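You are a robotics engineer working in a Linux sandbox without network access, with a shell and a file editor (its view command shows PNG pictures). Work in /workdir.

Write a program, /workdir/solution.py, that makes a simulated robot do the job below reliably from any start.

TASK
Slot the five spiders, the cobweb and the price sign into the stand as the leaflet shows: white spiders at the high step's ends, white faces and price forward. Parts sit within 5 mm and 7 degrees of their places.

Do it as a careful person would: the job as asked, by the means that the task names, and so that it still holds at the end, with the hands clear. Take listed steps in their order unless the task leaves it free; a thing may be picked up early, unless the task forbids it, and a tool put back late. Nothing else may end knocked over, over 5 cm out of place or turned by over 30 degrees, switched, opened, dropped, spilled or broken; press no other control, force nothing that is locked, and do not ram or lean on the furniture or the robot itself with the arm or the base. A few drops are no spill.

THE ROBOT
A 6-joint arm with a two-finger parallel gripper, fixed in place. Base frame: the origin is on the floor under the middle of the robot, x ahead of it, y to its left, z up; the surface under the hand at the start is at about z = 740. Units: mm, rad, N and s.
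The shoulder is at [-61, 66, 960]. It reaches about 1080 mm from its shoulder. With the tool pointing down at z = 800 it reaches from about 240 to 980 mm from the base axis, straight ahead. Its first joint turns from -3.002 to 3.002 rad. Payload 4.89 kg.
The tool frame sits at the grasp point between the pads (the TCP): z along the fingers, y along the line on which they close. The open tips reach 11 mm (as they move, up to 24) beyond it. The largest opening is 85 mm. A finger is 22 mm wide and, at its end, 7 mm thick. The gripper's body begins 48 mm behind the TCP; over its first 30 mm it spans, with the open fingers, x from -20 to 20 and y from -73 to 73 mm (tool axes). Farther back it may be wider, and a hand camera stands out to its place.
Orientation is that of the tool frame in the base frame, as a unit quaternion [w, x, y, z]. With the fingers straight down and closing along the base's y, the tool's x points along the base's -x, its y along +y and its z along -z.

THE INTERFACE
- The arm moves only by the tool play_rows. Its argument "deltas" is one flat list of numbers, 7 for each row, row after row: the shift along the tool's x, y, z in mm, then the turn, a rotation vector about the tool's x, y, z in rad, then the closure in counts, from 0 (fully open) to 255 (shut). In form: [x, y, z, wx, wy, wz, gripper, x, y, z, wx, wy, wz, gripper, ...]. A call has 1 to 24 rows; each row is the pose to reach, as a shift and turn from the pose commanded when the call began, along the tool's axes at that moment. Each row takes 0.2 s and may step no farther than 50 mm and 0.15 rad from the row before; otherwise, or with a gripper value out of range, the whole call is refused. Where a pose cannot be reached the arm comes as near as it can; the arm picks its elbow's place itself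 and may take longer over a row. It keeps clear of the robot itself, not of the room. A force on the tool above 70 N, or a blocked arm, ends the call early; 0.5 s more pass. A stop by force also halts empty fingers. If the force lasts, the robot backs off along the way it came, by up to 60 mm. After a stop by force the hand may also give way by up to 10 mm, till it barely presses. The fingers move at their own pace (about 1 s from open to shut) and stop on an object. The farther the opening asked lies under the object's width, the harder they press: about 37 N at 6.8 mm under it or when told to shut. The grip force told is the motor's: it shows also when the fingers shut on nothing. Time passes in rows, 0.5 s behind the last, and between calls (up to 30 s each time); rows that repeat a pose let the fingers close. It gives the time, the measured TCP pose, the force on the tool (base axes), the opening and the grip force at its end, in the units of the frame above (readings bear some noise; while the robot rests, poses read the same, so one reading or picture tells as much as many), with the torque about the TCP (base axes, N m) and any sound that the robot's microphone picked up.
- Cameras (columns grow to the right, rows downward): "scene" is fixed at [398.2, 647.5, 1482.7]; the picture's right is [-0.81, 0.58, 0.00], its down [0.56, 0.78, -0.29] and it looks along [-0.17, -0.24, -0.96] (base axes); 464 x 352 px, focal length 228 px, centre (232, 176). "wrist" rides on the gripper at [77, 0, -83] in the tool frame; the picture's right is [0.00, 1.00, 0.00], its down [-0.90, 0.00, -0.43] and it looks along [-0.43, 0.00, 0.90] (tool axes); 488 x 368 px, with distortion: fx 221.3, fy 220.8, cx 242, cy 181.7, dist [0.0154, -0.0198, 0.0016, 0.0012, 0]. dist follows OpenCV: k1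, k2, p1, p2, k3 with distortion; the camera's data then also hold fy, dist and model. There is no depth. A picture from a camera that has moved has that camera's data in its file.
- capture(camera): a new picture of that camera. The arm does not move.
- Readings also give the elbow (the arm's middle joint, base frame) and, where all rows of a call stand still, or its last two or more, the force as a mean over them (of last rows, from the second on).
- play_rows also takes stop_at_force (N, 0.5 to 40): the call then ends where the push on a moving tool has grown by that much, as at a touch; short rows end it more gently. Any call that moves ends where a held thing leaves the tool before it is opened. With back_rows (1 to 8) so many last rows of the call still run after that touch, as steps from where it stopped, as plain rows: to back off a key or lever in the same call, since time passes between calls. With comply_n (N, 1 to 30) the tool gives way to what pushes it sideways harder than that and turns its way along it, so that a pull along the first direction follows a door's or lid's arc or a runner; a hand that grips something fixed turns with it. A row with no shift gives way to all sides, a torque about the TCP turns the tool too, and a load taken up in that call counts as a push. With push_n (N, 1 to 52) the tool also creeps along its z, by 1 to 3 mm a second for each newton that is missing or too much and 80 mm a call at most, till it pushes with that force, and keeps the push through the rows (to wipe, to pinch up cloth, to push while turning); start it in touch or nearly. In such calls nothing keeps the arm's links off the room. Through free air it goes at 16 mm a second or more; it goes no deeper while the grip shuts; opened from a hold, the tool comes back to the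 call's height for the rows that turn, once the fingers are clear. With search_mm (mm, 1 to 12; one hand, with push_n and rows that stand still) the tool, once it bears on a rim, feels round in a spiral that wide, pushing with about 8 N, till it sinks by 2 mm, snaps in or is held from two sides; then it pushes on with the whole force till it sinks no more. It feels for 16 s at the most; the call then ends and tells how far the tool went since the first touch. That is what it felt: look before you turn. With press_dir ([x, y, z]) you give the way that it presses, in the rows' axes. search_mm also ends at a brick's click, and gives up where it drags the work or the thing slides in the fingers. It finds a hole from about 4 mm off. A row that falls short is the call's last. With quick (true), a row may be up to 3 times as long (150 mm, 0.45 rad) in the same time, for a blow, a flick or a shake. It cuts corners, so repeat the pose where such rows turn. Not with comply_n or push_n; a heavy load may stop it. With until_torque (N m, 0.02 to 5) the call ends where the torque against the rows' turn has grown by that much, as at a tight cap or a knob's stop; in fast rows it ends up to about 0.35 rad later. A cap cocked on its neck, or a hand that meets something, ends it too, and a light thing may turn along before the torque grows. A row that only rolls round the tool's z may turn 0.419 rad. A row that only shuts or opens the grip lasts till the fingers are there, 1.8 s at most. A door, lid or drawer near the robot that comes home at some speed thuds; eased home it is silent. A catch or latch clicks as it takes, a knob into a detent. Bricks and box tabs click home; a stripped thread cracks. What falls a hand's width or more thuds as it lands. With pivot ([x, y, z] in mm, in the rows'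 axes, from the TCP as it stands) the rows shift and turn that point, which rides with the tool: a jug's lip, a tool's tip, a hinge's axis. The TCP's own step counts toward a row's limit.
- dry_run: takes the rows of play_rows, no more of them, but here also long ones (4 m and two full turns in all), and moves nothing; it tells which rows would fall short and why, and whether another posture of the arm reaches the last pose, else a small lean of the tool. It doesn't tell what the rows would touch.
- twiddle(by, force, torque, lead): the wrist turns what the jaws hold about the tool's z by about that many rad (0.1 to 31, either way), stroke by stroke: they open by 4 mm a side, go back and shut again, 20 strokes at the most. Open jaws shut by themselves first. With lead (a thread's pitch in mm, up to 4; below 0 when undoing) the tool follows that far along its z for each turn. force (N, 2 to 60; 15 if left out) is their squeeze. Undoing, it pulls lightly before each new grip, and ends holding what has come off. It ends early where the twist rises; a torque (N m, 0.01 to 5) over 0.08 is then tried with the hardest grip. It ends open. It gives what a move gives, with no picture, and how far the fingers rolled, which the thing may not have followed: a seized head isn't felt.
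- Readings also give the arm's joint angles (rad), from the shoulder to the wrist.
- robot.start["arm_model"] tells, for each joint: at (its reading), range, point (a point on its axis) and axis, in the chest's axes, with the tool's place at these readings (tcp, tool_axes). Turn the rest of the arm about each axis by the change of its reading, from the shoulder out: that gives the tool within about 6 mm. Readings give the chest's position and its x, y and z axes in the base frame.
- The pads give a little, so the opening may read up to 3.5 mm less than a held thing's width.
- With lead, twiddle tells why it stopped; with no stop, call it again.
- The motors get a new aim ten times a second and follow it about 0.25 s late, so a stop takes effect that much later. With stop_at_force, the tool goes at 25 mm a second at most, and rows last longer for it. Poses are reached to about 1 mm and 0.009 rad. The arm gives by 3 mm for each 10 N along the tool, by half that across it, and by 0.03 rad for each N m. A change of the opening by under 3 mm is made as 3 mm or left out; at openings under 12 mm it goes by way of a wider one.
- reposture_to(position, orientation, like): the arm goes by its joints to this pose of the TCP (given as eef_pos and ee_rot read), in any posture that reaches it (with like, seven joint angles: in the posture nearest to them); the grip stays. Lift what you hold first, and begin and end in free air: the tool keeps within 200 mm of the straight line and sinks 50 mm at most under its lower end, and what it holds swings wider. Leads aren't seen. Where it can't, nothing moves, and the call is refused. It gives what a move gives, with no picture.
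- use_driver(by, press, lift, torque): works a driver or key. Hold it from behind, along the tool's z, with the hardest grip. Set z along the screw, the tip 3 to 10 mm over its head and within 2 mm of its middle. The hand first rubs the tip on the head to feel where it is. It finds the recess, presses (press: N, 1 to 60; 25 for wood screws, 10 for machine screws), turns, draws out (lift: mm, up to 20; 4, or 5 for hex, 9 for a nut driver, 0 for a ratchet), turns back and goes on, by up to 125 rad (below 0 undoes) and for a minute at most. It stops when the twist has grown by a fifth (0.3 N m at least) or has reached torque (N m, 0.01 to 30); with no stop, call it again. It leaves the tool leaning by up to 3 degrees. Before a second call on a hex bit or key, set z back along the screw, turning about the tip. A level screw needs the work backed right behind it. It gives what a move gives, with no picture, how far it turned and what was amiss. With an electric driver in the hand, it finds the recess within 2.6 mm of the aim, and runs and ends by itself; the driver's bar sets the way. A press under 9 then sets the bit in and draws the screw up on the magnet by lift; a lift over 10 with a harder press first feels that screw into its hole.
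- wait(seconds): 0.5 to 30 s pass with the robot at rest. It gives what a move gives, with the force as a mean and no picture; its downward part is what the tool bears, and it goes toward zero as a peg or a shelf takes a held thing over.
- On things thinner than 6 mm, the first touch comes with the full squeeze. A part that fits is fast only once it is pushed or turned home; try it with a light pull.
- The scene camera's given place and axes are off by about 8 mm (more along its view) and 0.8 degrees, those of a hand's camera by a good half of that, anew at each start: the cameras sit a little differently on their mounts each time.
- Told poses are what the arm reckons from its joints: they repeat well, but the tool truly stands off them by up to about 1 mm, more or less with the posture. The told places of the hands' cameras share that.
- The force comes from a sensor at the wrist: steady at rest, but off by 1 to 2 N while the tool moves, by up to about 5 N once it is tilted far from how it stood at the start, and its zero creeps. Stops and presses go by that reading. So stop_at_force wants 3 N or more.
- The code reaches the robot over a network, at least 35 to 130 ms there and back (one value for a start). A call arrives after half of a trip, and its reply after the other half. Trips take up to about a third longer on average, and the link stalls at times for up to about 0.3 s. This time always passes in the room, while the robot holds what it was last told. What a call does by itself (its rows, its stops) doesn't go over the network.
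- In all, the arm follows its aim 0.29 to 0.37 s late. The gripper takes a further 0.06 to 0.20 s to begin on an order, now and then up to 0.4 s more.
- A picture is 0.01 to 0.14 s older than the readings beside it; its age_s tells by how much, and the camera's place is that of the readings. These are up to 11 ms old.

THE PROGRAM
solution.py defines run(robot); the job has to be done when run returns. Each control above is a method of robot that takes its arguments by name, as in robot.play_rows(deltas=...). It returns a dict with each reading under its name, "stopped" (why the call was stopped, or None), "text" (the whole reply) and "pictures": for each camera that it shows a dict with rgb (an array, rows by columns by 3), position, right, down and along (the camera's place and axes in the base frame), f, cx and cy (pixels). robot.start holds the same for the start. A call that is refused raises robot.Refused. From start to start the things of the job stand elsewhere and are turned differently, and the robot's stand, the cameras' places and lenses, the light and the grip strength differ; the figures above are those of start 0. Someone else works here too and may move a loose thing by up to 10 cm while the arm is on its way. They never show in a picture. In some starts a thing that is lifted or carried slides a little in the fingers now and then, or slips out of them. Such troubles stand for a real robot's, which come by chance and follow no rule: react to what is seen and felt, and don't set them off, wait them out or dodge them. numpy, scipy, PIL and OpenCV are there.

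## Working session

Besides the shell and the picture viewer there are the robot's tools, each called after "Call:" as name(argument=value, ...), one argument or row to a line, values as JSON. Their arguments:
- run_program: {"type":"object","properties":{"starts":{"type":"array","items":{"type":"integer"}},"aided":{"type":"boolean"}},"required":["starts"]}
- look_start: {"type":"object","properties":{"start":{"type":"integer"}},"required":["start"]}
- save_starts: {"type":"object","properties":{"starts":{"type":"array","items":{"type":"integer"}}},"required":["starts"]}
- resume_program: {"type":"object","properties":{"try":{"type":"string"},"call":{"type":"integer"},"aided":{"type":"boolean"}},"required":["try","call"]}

Start 0 reads:
clock: 0.0
eef_pos: [156.2, 458.0, 1052.2]
ee_rot: [0.0, 0.0, 1.0, 0.0]
wrist_force: [0.0, 0.0, 0.0]
torque: [0.0, 0.0, 0.0]
finger_gap: 85.1
gripper_force: 0.1
joint angles: [1.073, -0.079, 0.0, 1.88, 1.801, 1.571, 1.073]
elbow: [37.9, -26.1, 1384.1]
chest position: [-0.1, -0.2, 959.8]
chest axes: [[1.0, 0.0, 0.0], [0.0, 1.0, 0.0], [0.0, 0.0, 1.0]]
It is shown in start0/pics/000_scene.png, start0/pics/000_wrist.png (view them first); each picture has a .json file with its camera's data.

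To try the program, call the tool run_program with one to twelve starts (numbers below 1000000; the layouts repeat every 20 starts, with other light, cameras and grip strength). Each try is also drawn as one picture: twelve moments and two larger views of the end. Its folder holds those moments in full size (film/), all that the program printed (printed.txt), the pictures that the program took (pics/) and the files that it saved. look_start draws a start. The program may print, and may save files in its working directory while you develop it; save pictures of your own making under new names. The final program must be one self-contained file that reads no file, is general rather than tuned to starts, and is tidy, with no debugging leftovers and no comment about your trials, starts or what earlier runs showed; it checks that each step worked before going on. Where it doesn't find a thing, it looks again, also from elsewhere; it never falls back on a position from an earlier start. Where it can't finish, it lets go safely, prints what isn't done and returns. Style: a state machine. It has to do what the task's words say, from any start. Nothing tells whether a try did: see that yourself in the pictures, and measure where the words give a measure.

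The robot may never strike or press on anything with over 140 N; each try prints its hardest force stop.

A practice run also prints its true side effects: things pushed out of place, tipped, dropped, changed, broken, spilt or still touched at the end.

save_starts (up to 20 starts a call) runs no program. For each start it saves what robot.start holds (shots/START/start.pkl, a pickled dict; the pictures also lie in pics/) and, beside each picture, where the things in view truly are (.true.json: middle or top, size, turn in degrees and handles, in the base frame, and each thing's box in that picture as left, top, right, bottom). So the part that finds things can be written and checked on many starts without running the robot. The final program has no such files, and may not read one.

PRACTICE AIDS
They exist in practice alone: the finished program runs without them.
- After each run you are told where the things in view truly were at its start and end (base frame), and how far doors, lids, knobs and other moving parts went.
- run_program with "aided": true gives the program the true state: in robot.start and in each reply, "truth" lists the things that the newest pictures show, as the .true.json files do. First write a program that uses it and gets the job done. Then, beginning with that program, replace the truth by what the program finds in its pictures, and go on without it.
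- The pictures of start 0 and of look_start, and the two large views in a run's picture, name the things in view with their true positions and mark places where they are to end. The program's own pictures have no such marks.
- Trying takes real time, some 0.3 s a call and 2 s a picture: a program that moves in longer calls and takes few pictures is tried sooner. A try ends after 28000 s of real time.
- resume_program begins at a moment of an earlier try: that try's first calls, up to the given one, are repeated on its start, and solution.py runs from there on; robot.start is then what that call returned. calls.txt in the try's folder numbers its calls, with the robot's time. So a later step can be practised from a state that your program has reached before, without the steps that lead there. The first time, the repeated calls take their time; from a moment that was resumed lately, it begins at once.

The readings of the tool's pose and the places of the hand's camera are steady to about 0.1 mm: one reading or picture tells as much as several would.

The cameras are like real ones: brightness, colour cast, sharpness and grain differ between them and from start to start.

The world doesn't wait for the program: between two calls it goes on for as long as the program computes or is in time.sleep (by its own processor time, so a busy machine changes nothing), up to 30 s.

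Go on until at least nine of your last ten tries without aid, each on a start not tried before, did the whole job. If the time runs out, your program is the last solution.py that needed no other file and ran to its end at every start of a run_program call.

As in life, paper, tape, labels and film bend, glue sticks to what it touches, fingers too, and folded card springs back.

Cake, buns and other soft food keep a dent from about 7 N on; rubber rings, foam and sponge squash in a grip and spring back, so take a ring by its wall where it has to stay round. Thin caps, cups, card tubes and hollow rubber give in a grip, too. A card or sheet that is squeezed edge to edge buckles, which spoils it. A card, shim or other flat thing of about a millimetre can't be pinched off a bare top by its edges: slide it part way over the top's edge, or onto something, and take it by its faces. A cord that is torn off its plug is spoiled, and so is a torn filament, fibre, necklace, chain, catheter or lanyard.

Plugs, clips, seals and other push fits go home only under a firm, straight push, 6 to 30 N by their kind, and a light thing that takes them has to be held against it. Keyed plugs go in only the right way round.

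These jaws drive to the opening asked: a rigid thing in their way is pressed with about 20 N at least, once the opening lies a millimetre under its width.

```bash
cd /workdir; ls -laR . | head -50; cat start0/pics/*.json; nproc; free -g; python3 -V; python3 -c "import cv2, scipy, numpy; print(cv2.__version__, scipy.__version__, numpy.__version__)"; pip list 2>/dev/null
```

```text
.:
total 16
drwxr-xr-x  4 agent agent 4096 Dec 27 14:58 .
drwxr-xr-x 22 root  root  4096 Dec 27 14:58 ..
drwxr-xr-x  2 agent agent 4096 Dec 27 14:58 pics
drwxr-xr-x  3 agent agent 4096 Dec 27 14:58 start0

./pics:
total 8
drwxr-xr-x 2 agent agent 4096 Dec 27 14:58 .
drwxr-xr-x 4 agent agent 4096 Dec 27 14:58 ..

./start0:
total 12
drwxr-xr-x 3 agent agent 4096 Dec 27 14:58 .
drwxr-xr-x 4 agent agent 4096 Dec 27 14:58 ..
drwxr-xr-x 2 agent agent 4096 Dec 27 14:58 pics

./start0/pics:
total 592
drwxr-xr-x 2 agent agent   4096 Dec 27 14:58 .
drwxr-xr-x 3 agent agent   4096 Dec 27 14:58 ..
-rw-r--r-- 1 agent agent    196 Jan  1  1970 000_scene.json
-rw-r--r-- 1 agent agent 292687 Jan  1  1970 000_scene.png
-rw-r--r-- 1 agent agent    267 Jan  1  1970 000_wrist.json
-rw-r--r-- 1 agent agent 291984 Jan  1  1970 000_wrist.png
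{"position": [398.2, 647.5, 1482.7], "right": [-0.8112, 0.5848, 0.0], "down": [0.5591, 0.7756, -0.2931], "along": [-0.1714, -0.2378, -0.9561], "f": 228.3, "cx": 232.0, "cy": 176.0, "age_s": 0.071}{"position": [78.6, 457.4, 1135.6], "right": [-0.0002, 1.0, 0.0002], "down": [0.9028, 0.0, 0.4301], "along": [0.4301, 0.0002, -0.9028], "f": 221.3, "cx": 242.0, "cy": 181.7, "fy": 220.8, "dist": [0.0154, -0.0198, 0.0016, 0.0012, 0], "model": "radial", "age_s": 0.047}2
               total        used        free      shared  buff/cache   available
Mem:               3           0           3           0           0           3
Swap:              0           0           0
Python 3.13.15
4.12.0 1.16.1 2.3.5
```

View /workdir/start0/pics/000_scene.png

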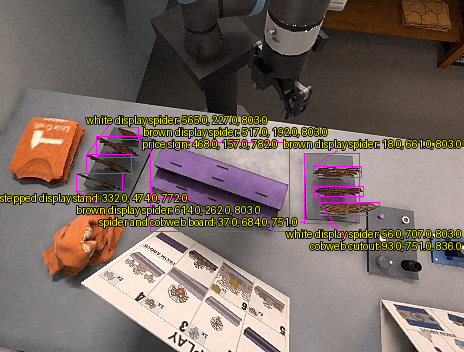

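View /workdir/start0/pics/000_wrist.png

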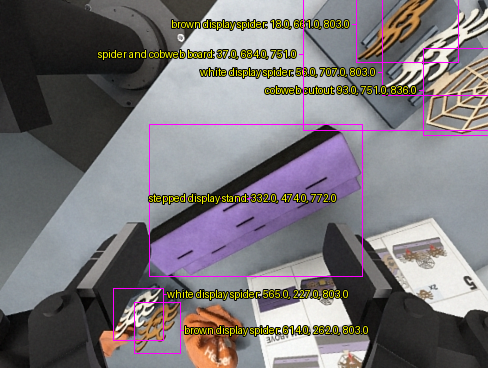

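Call:
save_starts(
  starts=[0,1,2,3,4,5,6,7,8,9,10,11,12,13,14,15,16,17,18,19],
)

```text
shots/0: start.pkl, pics/000_scene.true.json, pics/000_wrist.true.json
shots/1: start.pkl, pics/000_scene.true.json, pics/000_wrist.true.json
shots/2: start.pkl, pics/000_scene.true.json, pics/000_wrist.true.json
shots/3: start.pkl, pics/000_scene.true.json, pics/000_wrist.true.json
shots/4: start.pkl, pics/000_scene.true.json, pics/000_wrist.true.json
shots/5: start.pkl, pics/000_scene.true.json, pics/000_wrist.true.json
shots/6: start.pkl, pics/000_scene.true.json, pics/000_wrist.true.json
shots/7: start.pkl, pics/000_scene.true.json, pics/000_wrist.true.json
shots/8: start.pkl, pics/000_scene.true.json, pics/000_wrist.true.json
shots/9: start.pkl, pics/000_scene.true.json, pics/000_wrist.true.json
shots/10: start.pkl, pics/000_scene.true.json, pics/000_wrist.true.json
shots/11: start.pkl, pics/000_scene.true.json, pics/000_wrist.true.json
shots/12: start.pkl, pics/000_scene.true.json, pics/000_wrist.true.json
shots/13: start.pkl, pics/000_scene.true.json, pics/000_wrist.true.json
shots/14: start.pkl, pics/000_scene.true.json, pics/000_wrist.true.json
shots/15: start.pkl, pics/000_scene.true.json, pics/000_wrist.true.json
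shots/16: start.pkl, pics/000_scene.true.json, pics/000_wrist.true.json
shots/17: start.pkl, pics/000_scene.true.json, pics/000_wrist.true.json
shots/18: start.pkl, pics/000_scene.true.json, pics/000_wrist.true.json
shots/19: start.pkl, pics/000_scene.true.json, pics/000_wrist.true.json
```

Call:
look_start(
  start=1,
)

```text
clock: 0.0
eef_pos: [308.0, 366.6, 1088.4]
ee_rot: [0.0, -0.001, 1.0, 0.0]
wrist_force: [0.0, 0.0, 0.0]
torque: [0.0, 0.0, 0.0]
finger_gap: 85.1
gripper_force: 0.0
joint angles: [0.668, -0.159, 0.0, 1.855, 1.696, 1.571, 0.667]
elbow: [2.9, -36.0, 1380.0]
chest position: [0.0, -0.1, 959.9]
chest axes: [[1.0, 0.0, 0.0], [0.0, 1.0, 0.0], [0.0, 0.0, 1.0]]
pictures: runs/002_start1/pics/000_scene.png, runs/002_start1/pics/000_wrist.png
```

```bash
cd /workdir; ls -R shots/0 runs; cat shots/0/pics/000_scene.true.json; echo; cat shots/0/pics/000_wrist.true.json; python3 -c "
import pickle
d=pickle.load(open('shots/0/start.pkl','rb'))
for k,v in d.items():
    if k=='pictures':
        for c,p in v.items(): print(c,{a:(b if a!='rgb' else b.shape) for a,b in p.items()})
    else: print(k,v)
"
```

```text
runs:
002_start1

runs/002_start1:
pics

runs/002_start1/pics:
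000_scene.json
000_scene.png
000_wrist.json
000_wrist.png

shots/0:
pics
start.pkl

shots/0/pics:
000_scene.json
000_scene.png
000_scene.true.json
000_wrist.json
000_wrist.png
000_wrist.true.json
{"time_s": 0.0, "things": [{"name": "stepped display stand", "centre": [332.0, 474.0, 772.0], "size": [410.0, 140.0, 64.0], "yaw": 124.0, "tilt": 0, "foot_top_z": [740.0, 804.0], "box": [150, 142, 289, 231]}, {"name": "brown display spider", "centre": [18.0, 661.0, 803.0], "size": [128.0, 98.0, 3.0], "yaw": -40.0, "tilt": 90, "foot_top_z": [753.0, 852.0], "box": [313, 166, 361, 177]}, {"name": "brown display spider", "centre": [517.0, 192.0, 803.0], "size": [128.0, 98.0, 3.0], "yaw": -54.0, "tilt": 90, "foot_top_z": [753.0, 852.0], "box": [96, 136, 139, 157]}, {"name": "brown display spider", "centre": [614.0, 262.0, 803.0], "size": [128.0, 98.0, 3.0], "yaw": -54.0, "tilt": 90, "foot_top_z": [753.0, 852.0], "box": [76, 173, 122, 191]}, {"name": "white display spider", "centre": [56.0, 707.0, 803.0], "size": [128.0, 98.0, 3.0], "yaw": -40.0, "tilt": 90, "foot_top_z": [753.0, 852.0], "box": [314, 186, 363, 196]}, {"name": "white display spider", "centre": [565.0, 227.0, 803.0], "size": [128.0, 98.0, 3.0], "yaw": -54.0, "tilt": 90, "foot_top_z": [753.0, 852.0], "box": [86, 154, 131, 173]}, {"name": "cobweb cutout", "centre": [93.0, 751.0, 836.0], "size": [133.0, 165.0, 3.0], "yaw": -40.0, "tilt": 92, "foot_top_z": [753.0, 918.0], "box": [319, 202, 379, 215]}, {"name": "price sign", "centre": [468.0, 157.0, 782.0], "size": [58.0, 57.0, 3.0], "yaw": -54.0, "tilt": 90, "foot_top_z": [753.0, 810.0], "box": [117, 127, 138, 139]}, {"name": "spider and cobweb board", "centre": [37.0, 684.0, 751.0], "size": [160.0, 220.0, 22.0], "yaw": -40.0, "tilt": 0, "foot_top_z": [740.0, 761.0], "box":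 [304, 153, 359, 223]}]}
{"time_s": 0.0, "things": [{"name": "stepped display stand", "centre": [332.0, 474.0, 772.0], "size": [410.0, 140.0, 64.0], "yaw": 124.0, "tilt": 0, "foot_top_z": [740.0, 804.0], "box": [149, 124, 362, 276]}, {"name": "brown display spider", "centre": [18.0, 661.0, 803.0], "size": [128.0, 98.0, 3.0], "yaw": -40.0, "tilt": 90, "foot_top_z": [753.0, 852.0], "box": [356, -16, 458, 62]}, {"name": "brown display spider", "centre": [517.0, 192.0, 803.0], "size": [128.0, 98.0, 3.0], "yaw": -54.0, "tilt": 90, "foot_top_z": [753.0, 852.0]}, {"name": "brown display spider", "centre": [614.0, 262.0, 803.0], "size": [128.0, 98.0, 3.0], "yaw": -54.0, "tilt": 90, "foot_top_z": [753.0, 852.0], "box": [134, 302, 180, 353]}, {"name": "white display spider", "centre": [56.0, 707.0, 803.0], "size": [128.0, 98.0, 3.0], "yaw": -40.0, "tilt": 90, "foot_top_z": [753.0, 852.0], "box": [382, -2, 498, 95]}, {"name": "white display spider", "centre": [565.0, 227.0, 803.0], "size": [128.0, 98.0, 3.0], "yaw": -54.0, "tilt": 90, "foot_top_z": [753.0, 852.0], "box": [113, 288, 163, 340]}, {"name": "cobweb cutout", "centre": [93.0, 751.0, 836.0], "size": [133.0, 165.0, 3.0], "yaw": -40.0, "tilt": 92, "foot_top_z": [753.0, 918.0], "box": [423, 48, 500, 135]}, {"name": "price sign", "centre": [468.0, 157.0, 782.0], "size": [58.0, 57.0, 3.0], "yaw": -54.0, "tilt": 90, "foot_top_z": [753.0, 810.0]}, {"name": "spider and cobweb board", "centre": [37.0, 684.0, 751.0], "size": [160.0, 220.0, 22.0], "yaw": -40.0, "tilt": 0, "foot_top_z": [740.0, 761.0], "box": [303, -17, 488, 130]}]}stopped None
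text clock: 0.0
eef_pos: [156.2, 458.0, 1052.2]
ee_rot: [0.0, 0.0, 1.0, 0.0]
wrist_force: [0.0, 0.0, 0.0]
torque: [0.0, 0.0, 0.0]
finger_gap: 85.1
gripper_force: 0.1
joint angles: [1.073, -0.079, 0.0, 1.88, 1.801, 1.571, 1.073]
elbow: [37.9, -26.1, 1384.1]
chest position: [-0.1, -0.2, 959.8]
chest axes: [[1.0, 0.0, 0.0], [0.0, 1.0, 0.0], [0.0, 0.0, 1.0]]
clock 0.0
eef_pos [156.2, 458.0, 1052.2]
ee_rot [0.0, 0.0, 1.0, 0.0]
wrist_force [0.0, 0.0, 0.0]
torque [0.0, 0.0, 0.0]
finger_gap 85.1
gripper_force 0.1
joint angles [1.073, -0.079, 0.0, 1.88, 1.801, 1.571, 1.073]
elbow [37.9, -26.1, 1384.1]
chest position [-0.1, -0.2, 959.8]
chest axes [[1.0, 0.0, 0.0], [0.0, 1.0, 0.0], [0.0, 0.0, 1.0]]
scene {'position': array([ 398.2,  647.5, 1482.7]), 'right': array([-0.8112,  0.5848,  0.    ]), 'down': array([ 0.5591,  0.7756, -0.2931]), 'along': array([-0.1714, -0.2378, -0.9561]), 'f': 228.3, 'cx': 232.0, 'cy': 176.0, 'age_s': 0.071, 'rgb': (352, 464, 3)}
wrist {'position': array([  78.6,  457.4, 1135.6]), 'right': array([-2.e-04,  1.e+00,  2.e-04]), 'down': array([0.9028, 0.    , 0.4301]), 'along': array([ 4.301e-01,  2.000e-04, -9.028e-01]), 'f': 221.3, 'cx': 242.0, 'cy': 181.7, 'fy': 220.8, 'dist': array([ 0.0154, -0.0198,  0.0016,  0.0012,  0.    ]), 'model': 'radial', 'age_s': 0.047, 'rgb': (368, 488, 3)}
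arm_model {'at': [1.07338, -0.07854, 0.0, 1.8792, 1.80101, 1.5708, 1.07373], 'range': [[-2.96706, 2.96706], [-1.65806, 1.95477], [0.0, 0.0], [0.03491, 2.86234], [-1.15192, 4.76475], [-2.96706, 2.96706], [-3.05433, 3.05433]], 'point': [[60.0, 0.0, 0.0], [-61.3, 65.8, 0.0], [-61.3, 65.8, 0.0], [38.0, -25.9, 423.7], [220.1, 309.5, 334.4], [108.5, 370.1, 334.4], [156.2, 458.0, 234.4]], 'axis': [[0.0, 0.0, 1.0], [-0.8788, 0.4771, 0.0], [0.0, 0.0, 0.0], [-0.8788, 0.4771, 0.0], [0.8788, -0.4771, 0.0], [-0.4771, -0.8788, -0.0002], [0.0002, 0.0002, -1.0]], 'slides': [False, False, False, False, False, False, False], 'tcp': [156.2, 458.0, 92.3], 'tool_axes': [[-1.0, 0.0003, -0.0002], [0.0003, 1.0, 0.0002], [0.0002, 0.0002, -1.0]]}
```

View /workdir/runs/002_start1/pics/000_scene.png

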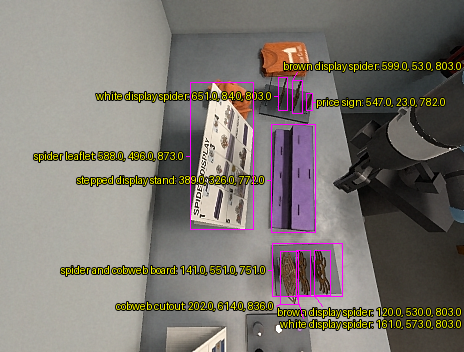

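View /workdir/runs/002_start1/pics/000_wrist.png

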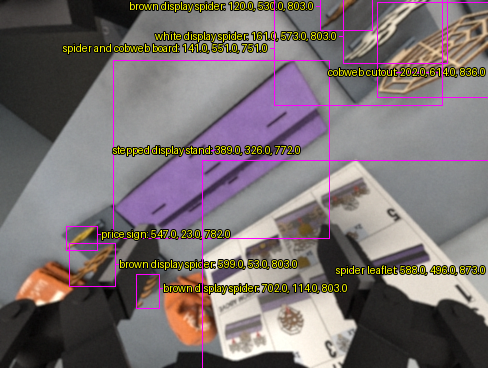

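```bash
cd /workdir; mkdir -p tmp; cat > tmp/mont.py <<'E'
import pickle, numpy as np, cv2, json
for cam in ['scene','wrist']:
    ims=[]
    for s in range(20):
        d=pickle.load(open(f'shots/{s}/start.pkl','rb'))
        im=d['pictures'][cam]['rgb'][:,:,::-1].copy()
        if s<3 or True: print(cam,s,im.shape,d['pictures'][cam]['position'],d['pictures'][cam]['f'],d['pictures'][cam].get('dist'),d['eef_pos'])
        im=cv2.resize(im,(480,360))
        cv2.putText(im,str(s),(5,20),0,0.7,(0,255,255),2)
        ims.append(im)
    for k in range(2):
        sub=ims[k*10:k*10+10]+[np.zeros_like(ims[0])]*2
        cv2.imwrite(f'tmp/m_{cam}{k}.png',np.vstack([np.hstack(sub[i*4:i*4+4]) for i in range(3)]))
for s in range(20):
    seen={}
    for cam in ['scene','wrist']:
        for t in json.load(open(f'shots/{s}/pics/000_{cam}.true.json'))['things']:
            seen[(t['name'],tuple(t['centre']))]=t
    print('--',s)
    for t in seen.values(): print('  ',t['name'],t['centre'],t['size'],t['yaw'],t['tilt'],t['foot_top_z'],{k:v for k,v in t.items() if k not in('name','centre','size','yaw','tilt','foot_top_z','box')})
E
python3 tmp/mont.py
```

```text
scene 0 (352, 464, 3) [ 398.2  647.5 1482.7] 228.3 None [156.2, 458.0, 1052.2]
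scene 1 (352, 464, 3) [ 402.2  647.8 1482.8] 193.9 None [308.0, 366.6, 1088.4]
scene 2 (352, 464, 3) [  55.3  500.1 1483.7] 223.7 None [538.3, 192.4, 1075.3]
scene 3 (352, 464, 3) [ 222.5  498.6 1482.6] 158.9 None [538.8, 146.5, 1058.7]
scene 4 (352, 464, 3) [ 218.6  645.2 1483.6] 185.8 None [524.2, 359.2, 1080.7]
scene 5 (352, 464, 3) [ 396.5  648.1 1483. ] 210.9 None [-87.0, 625.0, 1030.2]
scene 6 (352, 464, 3) [ 399.6  646.4 1482.9] 203.5 None [536.7, 161.5, 1016.8]
scene 7 (352, 464, 3) [ 399.1  646.1 1323. ] 155.5 None [322.3, 366.8, 1047.3]
scene 8 (352, 464, 3) [  56.6  501.2 1324.6] 204.0 None [550.5, 211.6, 1072.5]
scene 9 (352, 464, 3) [ 395.4  498.2 1323.5] 158.4 None [126.9, 545.4, 1098.4]
scene 10 (352, 464, 3) [  57.3  647.6 1485.6] 205.0 None [548.6, 89.8, 1035.0]
scene 11 (352, 464, 3) [ 398.1  648.8 1322.5] 155.5 None [151.7, 440.7, 1052.7]
scene 12 (352, 464, 3) [ 225.   501.4 1483.7] 159.4 None [539.0, 255.6, 1104.8]
scene 13 (352, 464, 3) [ 217.3  648.8 1482.7] 157.3 None [-47.7, 594.5, 1109.7]
scene 14 (352, 464, 3) [ 399.7  499.1 1482.3] 219.2 None [76.1, 467.8, 1062.8]
scene 15 (352, 464, 3) [  56.7  500.9 1324.6] 201.8 None [440.4, 263.6, 1074.0]
scene 16 (352, 464, 3) [ 397.9  646.2 1483.2] 216.9 None [333.5, 405.5, 1033.9]
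scene 17 (352, 464, 3) [  55.7  498.4 1480. ] 199.7 None [519.5, 151.3, 1039.2]
scene 18 (352, 464, 3) [ 401.2  649.4 1482.3] 184.0 None [486.9, 224.2, 1020.1]
scene 19 (352, 464, 3) [  56.1  500.8 1324.3] 182.2 None [471.7, 298.9, 1081.1]
wrist 0 (368, 488, 3) [  78.6  457.4 1135.6] 221.3 [ 0.0154 -0.0198  0.0016  0.0012  0.    ] [156.2, 458.0, 1052.2]
wrist 1 (368, 488, 3) [ 231.   365.5 1171.6] 221.3 [ 0.0154 -0.0198  0.0016  0.0012  0.    ] [308.0, 366.6, 1088.4]
wrist 2 (368, 488, 3) [ 461.9  192.1 1158.5] 221.3 [ 0.0154 -0.0198  0.0016  0.0012  0.    ] [538.3, 192.4, 1075.3]
wrist 3 (368, 488, 3) [ 462.   146.3 1142.2] 221.3 [ 0.0154 -0.0198  0.0016  0.0012  0.    ] [538.8, 146.5, 1058.7]
wrist 4 (368, 488, 3) [ 446.7  359.1 1163.7] 221.3 [ 0.0154 -0.0198  0.0016  0.0012  0.    ] [524.2, 359.2, 1080.7]
wrist 5 (368, 488, 3) [-163.9  623.7 1113.2] 221.3 [ 0.0154 -0.0198  0.0016  0.0012  0.    ] [-87.0, 625.0, 1030.2]
wrist 6 (368, 488, 3) [ 460.6  161.1 1100.1] 221.3 [ 0.0154 -0.0198  0.0016  0.0012  0.    ] [536.7, 161.5, 1016.8]
wrist 7 (368, 488, 3) [ 245.4  366.  1130.5] 221.3 [ 0.0154 -0.0198  0.0016  0.0012  0.    ] [322.3, 366.8, 1047.3]
wrist 8 (368, 488, 3) [ 473.1  211.4 1155.5] 221.3 [ 0.0154 -0.0198  0.0016  0.0012  0.    ] [550.5, 211.6, 1072.5]
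wrist 9 (368, 488, 3) [  50.6  546.  1181.7] 221.3 [ 0.0154 -0.0198  0.0016  0.0012  0.    ] [126.9, 545.4, 1098.4]
wrist 10 (368, 488, 3) [ 471.4   90.3 1118.1] 221.3 [ 0.0154 -0.0198  0.0016  0.0012  0.    ] [548.6, 89.8, 1035.0]
wrist 11 (368, 488, 3) [  74.3  440.5 1135.6] 221.3 [ 0.0154 -0.0198  0.0016  0.0012  0.    ] [151.7, 440.7, 1052.7]
wrist 12 (368, 488, 3) [ 461.8  256.1 1187.9] 221.3 [ 0.0154 -0.0198  0.0016  0.0012  0.    ] [539.0, 255.6, 1104.8]
wrist 13 (368, 488, 3) [-125.1  593.8 1192.9] 221.3 [ 0.0154 -0.0198  0.0016  0.0012  0.    ] [-47.7, 594.5, 1109.7]
wrist 14 (368, 488, 3) [  -1.6  467.1 1145.7] 221.3 [ 0.0154 -0.0198  0.0016  0.0012  0.    ] [76.1, 467.8, 1062.8]
wrist 15 (368, 488, 3) [ 364.   263.2 1157. ] 221.3 [ 0.0154 -0.0198  0.0016  0.0012  0.    ] [440.4, 263.6, 1074.0]
wrist 16 (368, 488, 3) [ 256.4  406.  1116.9] 221.3 [ 0.0154 -0.0198  0.0016  0.0012  0.    ] [333.5, 405.5, 1033.9]
wrist 17 (368, 488, 3) [ 442.2  151.6 1122.3] 221.3 [ 0.0154 -0.0198  0.0016  0.0012  0.    ] [519.5, 151.3, 1039.2]
wrist 18 (368, 488, 3) [ 409.4  225.  1102.9] 221.3 [ 0.0154 -0.0198  0.0016  0.0012  0.    ] [486.9, 224.2, 1020.1]
wrist 19 (368, 488, 3) [ 394.   298.2 1164.1] 221.3 [ 0.0154 -0.0198  0.0016  0.0012  0.    ] [471.7, 298.9, 1081.1]
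-- 0
   stepped display stand [332.0, 474.0, 772.0] [410.0, 140.0, 64.0] 124.0 0 [740.0, 804.0] {}
   brown display spider [18.0, 661.0, 803.0] [128.0, 98.0, 3.0] -40.0 90 [753.0, 852.0] {}
   brown display spider [517.0, 192.0, 803.0] [128.0, 98.0, 3.0] -54.0 90 [753.0, 852.0] {}
   brown display spider [614.0, 262.0, 803.0] [128.0, 98.0, 3.0] -54.0 90 [753.0, 852.0] {}
   white display spider [56.0, 707.0, 803.0] [128.0, 98.0, 3.0] -40.0 90 [753.0, 852.0] {}
   white display spider [565.0, 227.0, 803.0] [128.0, 98.0, 3.0] -54.0 90 [753.0, 852.0] {}
   cobweb cutout [93.0, 751.0, 836.0] [133.0, 165.0, 3.0] -40.0 92 [753.0, 918.0] {}
   price sign [468.0, 157.0, 782.0] [58.0, 57.0, 3.0] -54.0 90 [753.0, 810.0] {}
   spider and cobweb board [37.0, 684.0, 751.0] [160.0, 220.0, 22.0] -40.0 0 [740.0, 761.0] {}
-- 1
   stepped display stand [389.0, 326.0, 772.0] [410.0, 140.0, 64.0] 128.0 0 [740.0, 804.0] {}
   brown display spider [120.0, 530.0, 803.0] [128.0, 98.0, 3.0] -44.0 90 [753.0, 852.0] {}
   brown display spider [599.0, 53.0, 803.0] [128.0, 98.0, 3.0] -60.0 90 [753.0, 852.0] {}
   brown display spider [702.0, 114.0, 803.0] [128.0, 98.0, 3.0] -60.0 90 [753.0, 852.0] {}
   white display spider [161.0, 573.0, 803.0] [128.0, 98.0, 3.0] -44.0 90 [753.0, 852.0] {}
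   white display spider [651.0, 84.0, 803.0] [128.0, 98.0, 3.0] -60.0 90 [753.0, 852.0] {}
   cobweb cutout [202.0, 614.0, 836.0] [133.0, 165.0, 3.0] -44.0 92 [753.0, 918.0] {}
   price sign [547.0, 23.0, 782.0] [58.0, 57.0, 3.0] -60.0 90 [753.0, 810.0] {}
   spider leaflet [588.0, 496.0, 873.0] [420.0, 193.0, 265.0] -52.0 0 [740.0, 1005.0] {}
   spider and cobweb board [141.0, 551.0, 751.0] [160.0, 220.0, 22.0] -44.0 0 [740.0, 761.0] {}
-- 2
   stepped display stand [395.0, 618.0, 772.0] [410.0, 140.0, 64.0] -34.0 0 [740.0, 804.0] {}
   brown display spider [116.0, 786.0, 803.0] [128.0, 98.0, 3.0] -42.0 90 [753.0, 852.0] {}
   brown display spider [605.0, 314.0, 803.0] [128.0, 98.0, 3.0] -45.0 90 [753.0, 852.0] {}
   brown display spider [690.0, 399.0, 803.0] [128.0, 98.0, 3.0] -45.0 90 [753.0, 852.0] {}
   white display spider [156.0, 831.0, 803.0] [128.0, 98.0, 3.0] -42.0 90 [753.0, 852.0] {}
   white display spider [647.0, 357.0, 803.0] [128.0, 98.0, 3.0] -45.0 90 [753.0, 852.0] {}
   cobweb cutout [194.0, 874.0, 836.0] [133.0, 165.0, 3.0] -42.0 92 [753.0, 918.0] {}
   price sign [563.0, 272.0, 782.0] [58.0, 57.0, 3.0] -45.0 90 [753.0, 810.0] {}
   spider and price board [626.0, 336.0, 751.0] [160.0, 220.0, 22.0] -45.0 0 [740.0, 761.0] {}
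   folded orange t-shirt [788.0, 173.0, 771.0] [189.0, 229.0, 21.0] -44.0 0 [761.0, 782.0] {}
   folded orange t-shirt [792.0, 183.0, 750.0] [189.0, 229.0, 21.0] -46.0 0 [738.0, 762.0] {}
-- 3
   stepped display stand [335.0, 406.0, 772.0] [410.0, 140.0, 64.0] 42.0 0 [740.0, 804.0] {}
   brown display spider [22.0, 604.0, 803.0] [128.0, 98.0, 3.0] -41.0 90 [753.0, 852.0] {}
   brown display spider [526.0, 149.0, 803.0] [128.0, 98.0, 3.0] -42.0 90 [753.0, 852.0] {}
   brown display spider [606.0, 239.0, 803.0] [128.0, 98.0, 3.0] -42.0 90 [753.0, 852.0] {}
   white display spider [61.0, 649.0, 803.0] [128.0, 98.0, 3.0] -41.0 90 [753.0, 852.0] {}
   white display spider [566.0, 194.0, 803.0] [128.0, 98.0, 3.0] -42.0 90 [753.0, 852.0] {}
   cobweb cutout [99.0, 693.0, 836.0] [133.0, 165.0, 3.0] -41.0 92 [753.0, 918.0] {}
   price sign [486.0, 105.0, 782.0] [58.0, 57.0, 3.0] -42.0 90 [753.0, 810.0] {}
   spider and price board [546.0, 172.0, 751.0] [160.0, 220.0, 22.0] -42.0 0 [740.0, 761.0] {}
   folded orange t-shirt [753.0, -3.0, 771.0] [189.0, 229.0, 21.0] -44.0 0 [761.0, 782.0] {}
   folded orange t-shirt [757.0, 7.0, 750.0] [189.0, 229.0, 21.0] -46.0 0 [738.0, 762.0] {}Traceback (most recent call last):
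  File "/workdir/tmp/mont.py", line 20, in <module>
    for t in seen.values(): print('  ',t['name'],t['centre'],t['size'],t['yaw'],t['tilt'],t['foot_top_z'],{k:v for k,v in t.items() if k not in('name','centre','size','yaw','tilt','foot_top_z','box')})
                                                             ~^^^^^^^^
KeyError: 'size'
```

```bash
cd /workdir; cat > tmp/tr.py <<'E'
import json
names=set()
for s in range(20):
    seen={}
    for cam in ['scene','wrist']:
        for t in json.load(open(f'shots/{s}/pics/000_{cam}.true.json'))['things']:
            seen[(t['name'],str(t.get('centre')))]=t
    print('--',s)
    for t in seen.values():
        if 'size' not in t:
            if t['name'] not in names: print('   ',t)
        elif any(k in t['name'] for k in('stand','board','leaflet','price sign')) or t['name'] not in names: print('  ',t['name'],t['centre'],t['size'] if t['name'] not in names else '',t['yaw'],t['tilt'])
        names.add(t['name'])
E
python3 tmp/tr.py
```

```text
-- 0
   stepped display stand [332.0, 474.0, 772.0] [410.0, 140.0, 64.0] 124.0 0
   brown display spider [18.0, 661.0, 803.0] [128.0, 98.0, 3.0] -40.0 90
   white display spider [56.0, 707.0, 803.0] [128.0, 98.0, 3.0] -40.0 90
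   cobweb cutout [93.0, 751.0, 836.0] [133.0, 165.0, 3.0] -40.0 92
   price sign [468.0, 157.0, 782.0] [58.0, 57.0, 3.0] -54.0 90
   spider and cobweb board [37.0, 684.0, 751.0] [160.0, 220.0, 22.0] -40.0 0
-- 1
   stepped display stand [389.0, 326.0, 772.0]  128.0 0
   price sign [547.0, 23.0, 782.0]  -60.0 90
   spider leaflet [588.0, 496.0, 873.0] [420.0, 193.0, 265.0] -52.0 0
   spider and cobweb board [141.0, 551.0, 751.0]  -44.0 0
-- 2
   stepped display stand [395.0, 618.0, 772.0]  -34.0 0
   price sign [563.0, 272.0, 782.0]  -45.0 90
   spider and price board [626.0, 336.0, 751.0] [160.0, 220.0, 22.0] -45.0 0
   folded orange t-shirt [788.0, 173.0, 771.0] [189.0, 229.0, 21.0] -44.0 0
-- 3
   stepped display stand [335.0, 406.0, 772.0]  42.0 0
   price sign [486.0, 105.0, 782.0]  -42.0 90
   spider and price board [546.0, 172.0, 751.0]  -42.0 0
    {'name': 'orange t-shirt', 'centre': [784.0, 345.0, 772.0], 'corners': [[677.0, 309.0, 744.0], [901.0, 295.0, 748.0], [885.0, 383.0, 742.0], [664.0, 365.0, 744.0]], 'top_z': 851.0, 'own_corners': [[731.0, 285.0, 741.0], [776.0, 343.0, 741.0], [888.0, 310.0, 741.0], [691.0, 360.0, 741.0]], 'lies_open': 0.21, 'neck': [859.0, 388.0, 745.0], 'box': [287, 188, 376, 280]}
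-- 4
   stepped display stand [395.0, 449.0, 772.0]  -43.0 0
   price sign [480.0, 93.0, 782.0]  -60.0 90
   spider leaflet [590.0, 656.0, 873.0]  -35.0 0
   spider and price board [557.0, 139.0, 751.0]  -60.0 0
-- 5
   stepped display stand [331.0, 401.0, 772.0]  -146.0 0
   price sign [401.0, 165.0, 782.0]  -51.0 90
   spider and cobweb board [27.0, 660.0, 751.0]  -44.0 0
   dust cap [-53.0, 880.0, 760.0] [14.0, 14.0, 13.0] -45.0 0
   spacer ring [-103.0, 930.0, 764.0] [20.0, 20.0, 5.0] -45.0 0
   focus lens [-7.0, 926.0, 763.0] [20.0, 20.0, 3.0] -45.0 0
   lens parts board [-32.0, 951.0, 751.0] [140.0, 200.0, 22.0] -45.0 0
   seal ring [-57.0, 976.0, 763.0] [20.0, 20.0, 2.0] -45.0 0
-- 6
   stepped display stand [510.0, 456.0, 772.0]  -48.0 0
   price sign [621.0, 74.0, 782.0]  -44.0 90
   spider and price board [684.0, 138.0, 751.0]  -44.0 0
-- 7
   stepped display stand [410.0, 505.0, 772.0]  102.0 0
   price sign [578.0, 144.0, 782.0]  -47.0 90
-- 8
   stepped display stand [408.0, 556.0, 772.0]  78.0 0
   price sign [575.0, 193.0, 782.0]  -54.0 90
   spider and price board [648.0, 246.0, 751.0]  -54.0 0
-- 9
   stepped display stand [290.0, 418.0, 772.0]  -6.0 0
   price sign [446.0, 122.0, 782.0]  -47.0 90
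   spider and cobweb board [29.0, 649.0, 751.0]  -50.0 0
-- 10
   stepped display stand [476.0, 168.0, 772.0]  -147.0 0
   price sign [399.0, -208.0, 782.0]  -71.0 90
   spider leaflet [816.0, 175.0, 873.0]  -95.0 0
   spider and price board [484.0, -179.0, 751.0]  -71.0 0
-- 11
   stepped display stand [561.0, 499.0, 772.0]  -39.0 0
   price sign [705.0, 138.0, 782.0]  -39.0 90
   spider and cobweb board [226.0, 645.0, 751.0]  -28.0 0
-- 12
   stepped display stand [387.0, 426.0, 772.0]  -172.0 0
   price sign [495.0, 133.0, 782.0]  -74.0 90
   spider and price board [582.0, 158.0, 751.0]  -74.0 0
-- 13
   stepped display stand [324.0, 506.0, 772.0]  -40.0 0
   price sign [510.0, 183.0, 782.0]  -52.0 90
   spider and cobweb board [78.0, 715.0, 751.0]  -36.0 0
-- 14
   stepped display stand [378.0, 347.0, 772.0]  53.0 0
   price sign [461.0, 148.0, 782.0]  -70.0 90
   spider and cobweb board [132.0, 636.0, 751.0]  -55.0 0
-- 15
   stepped display stand [385.0, 470.0, 772.0]  12.0 0
   price sign [594.0, 182.0, 782.0]  -43.0 90
   spider and price board [655.0, 247.0, 751.0]  -43.0 0
-- 16
   stepped display stand [313.0, 383.0, 772.0]  -36.0 0
   price sign [468.0, 101.0, 782.0]  -48.0 90
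   spider leaflet [486.0, 591.0, 873.0]  -53.0 0
   spider and price board [535.0, 160.0, 751.0]  -48.0 0
   spider and cobweb board [75.0, 628.0, 751.0]  -48.0 0
-- 17
   stepped display stand [358.0, 520.0, 772.0]  -48.0 0
   price sign [496.0, 199.0, 782.0]  -47.0 90
   spider and price board [561.0, 261.0, 751.0]  -47.0 0
-- 18
   stepped display stand [380.0, 492.0, 772.0]  68.0 0
   price sign [510.0, 217.0, 782.0]  -53.0 90
   spider and price board [582.0, 271.0, 751.0]  -53.0 0
-- 19
   stepped display stand [351.0, 427.0, 772.0]  -7.0 0
   price sign [530.0, 133.0, 782.0]  -47.0 90
   spider and price board [596.0, 195.0, 751.0]  -47.0 0
```

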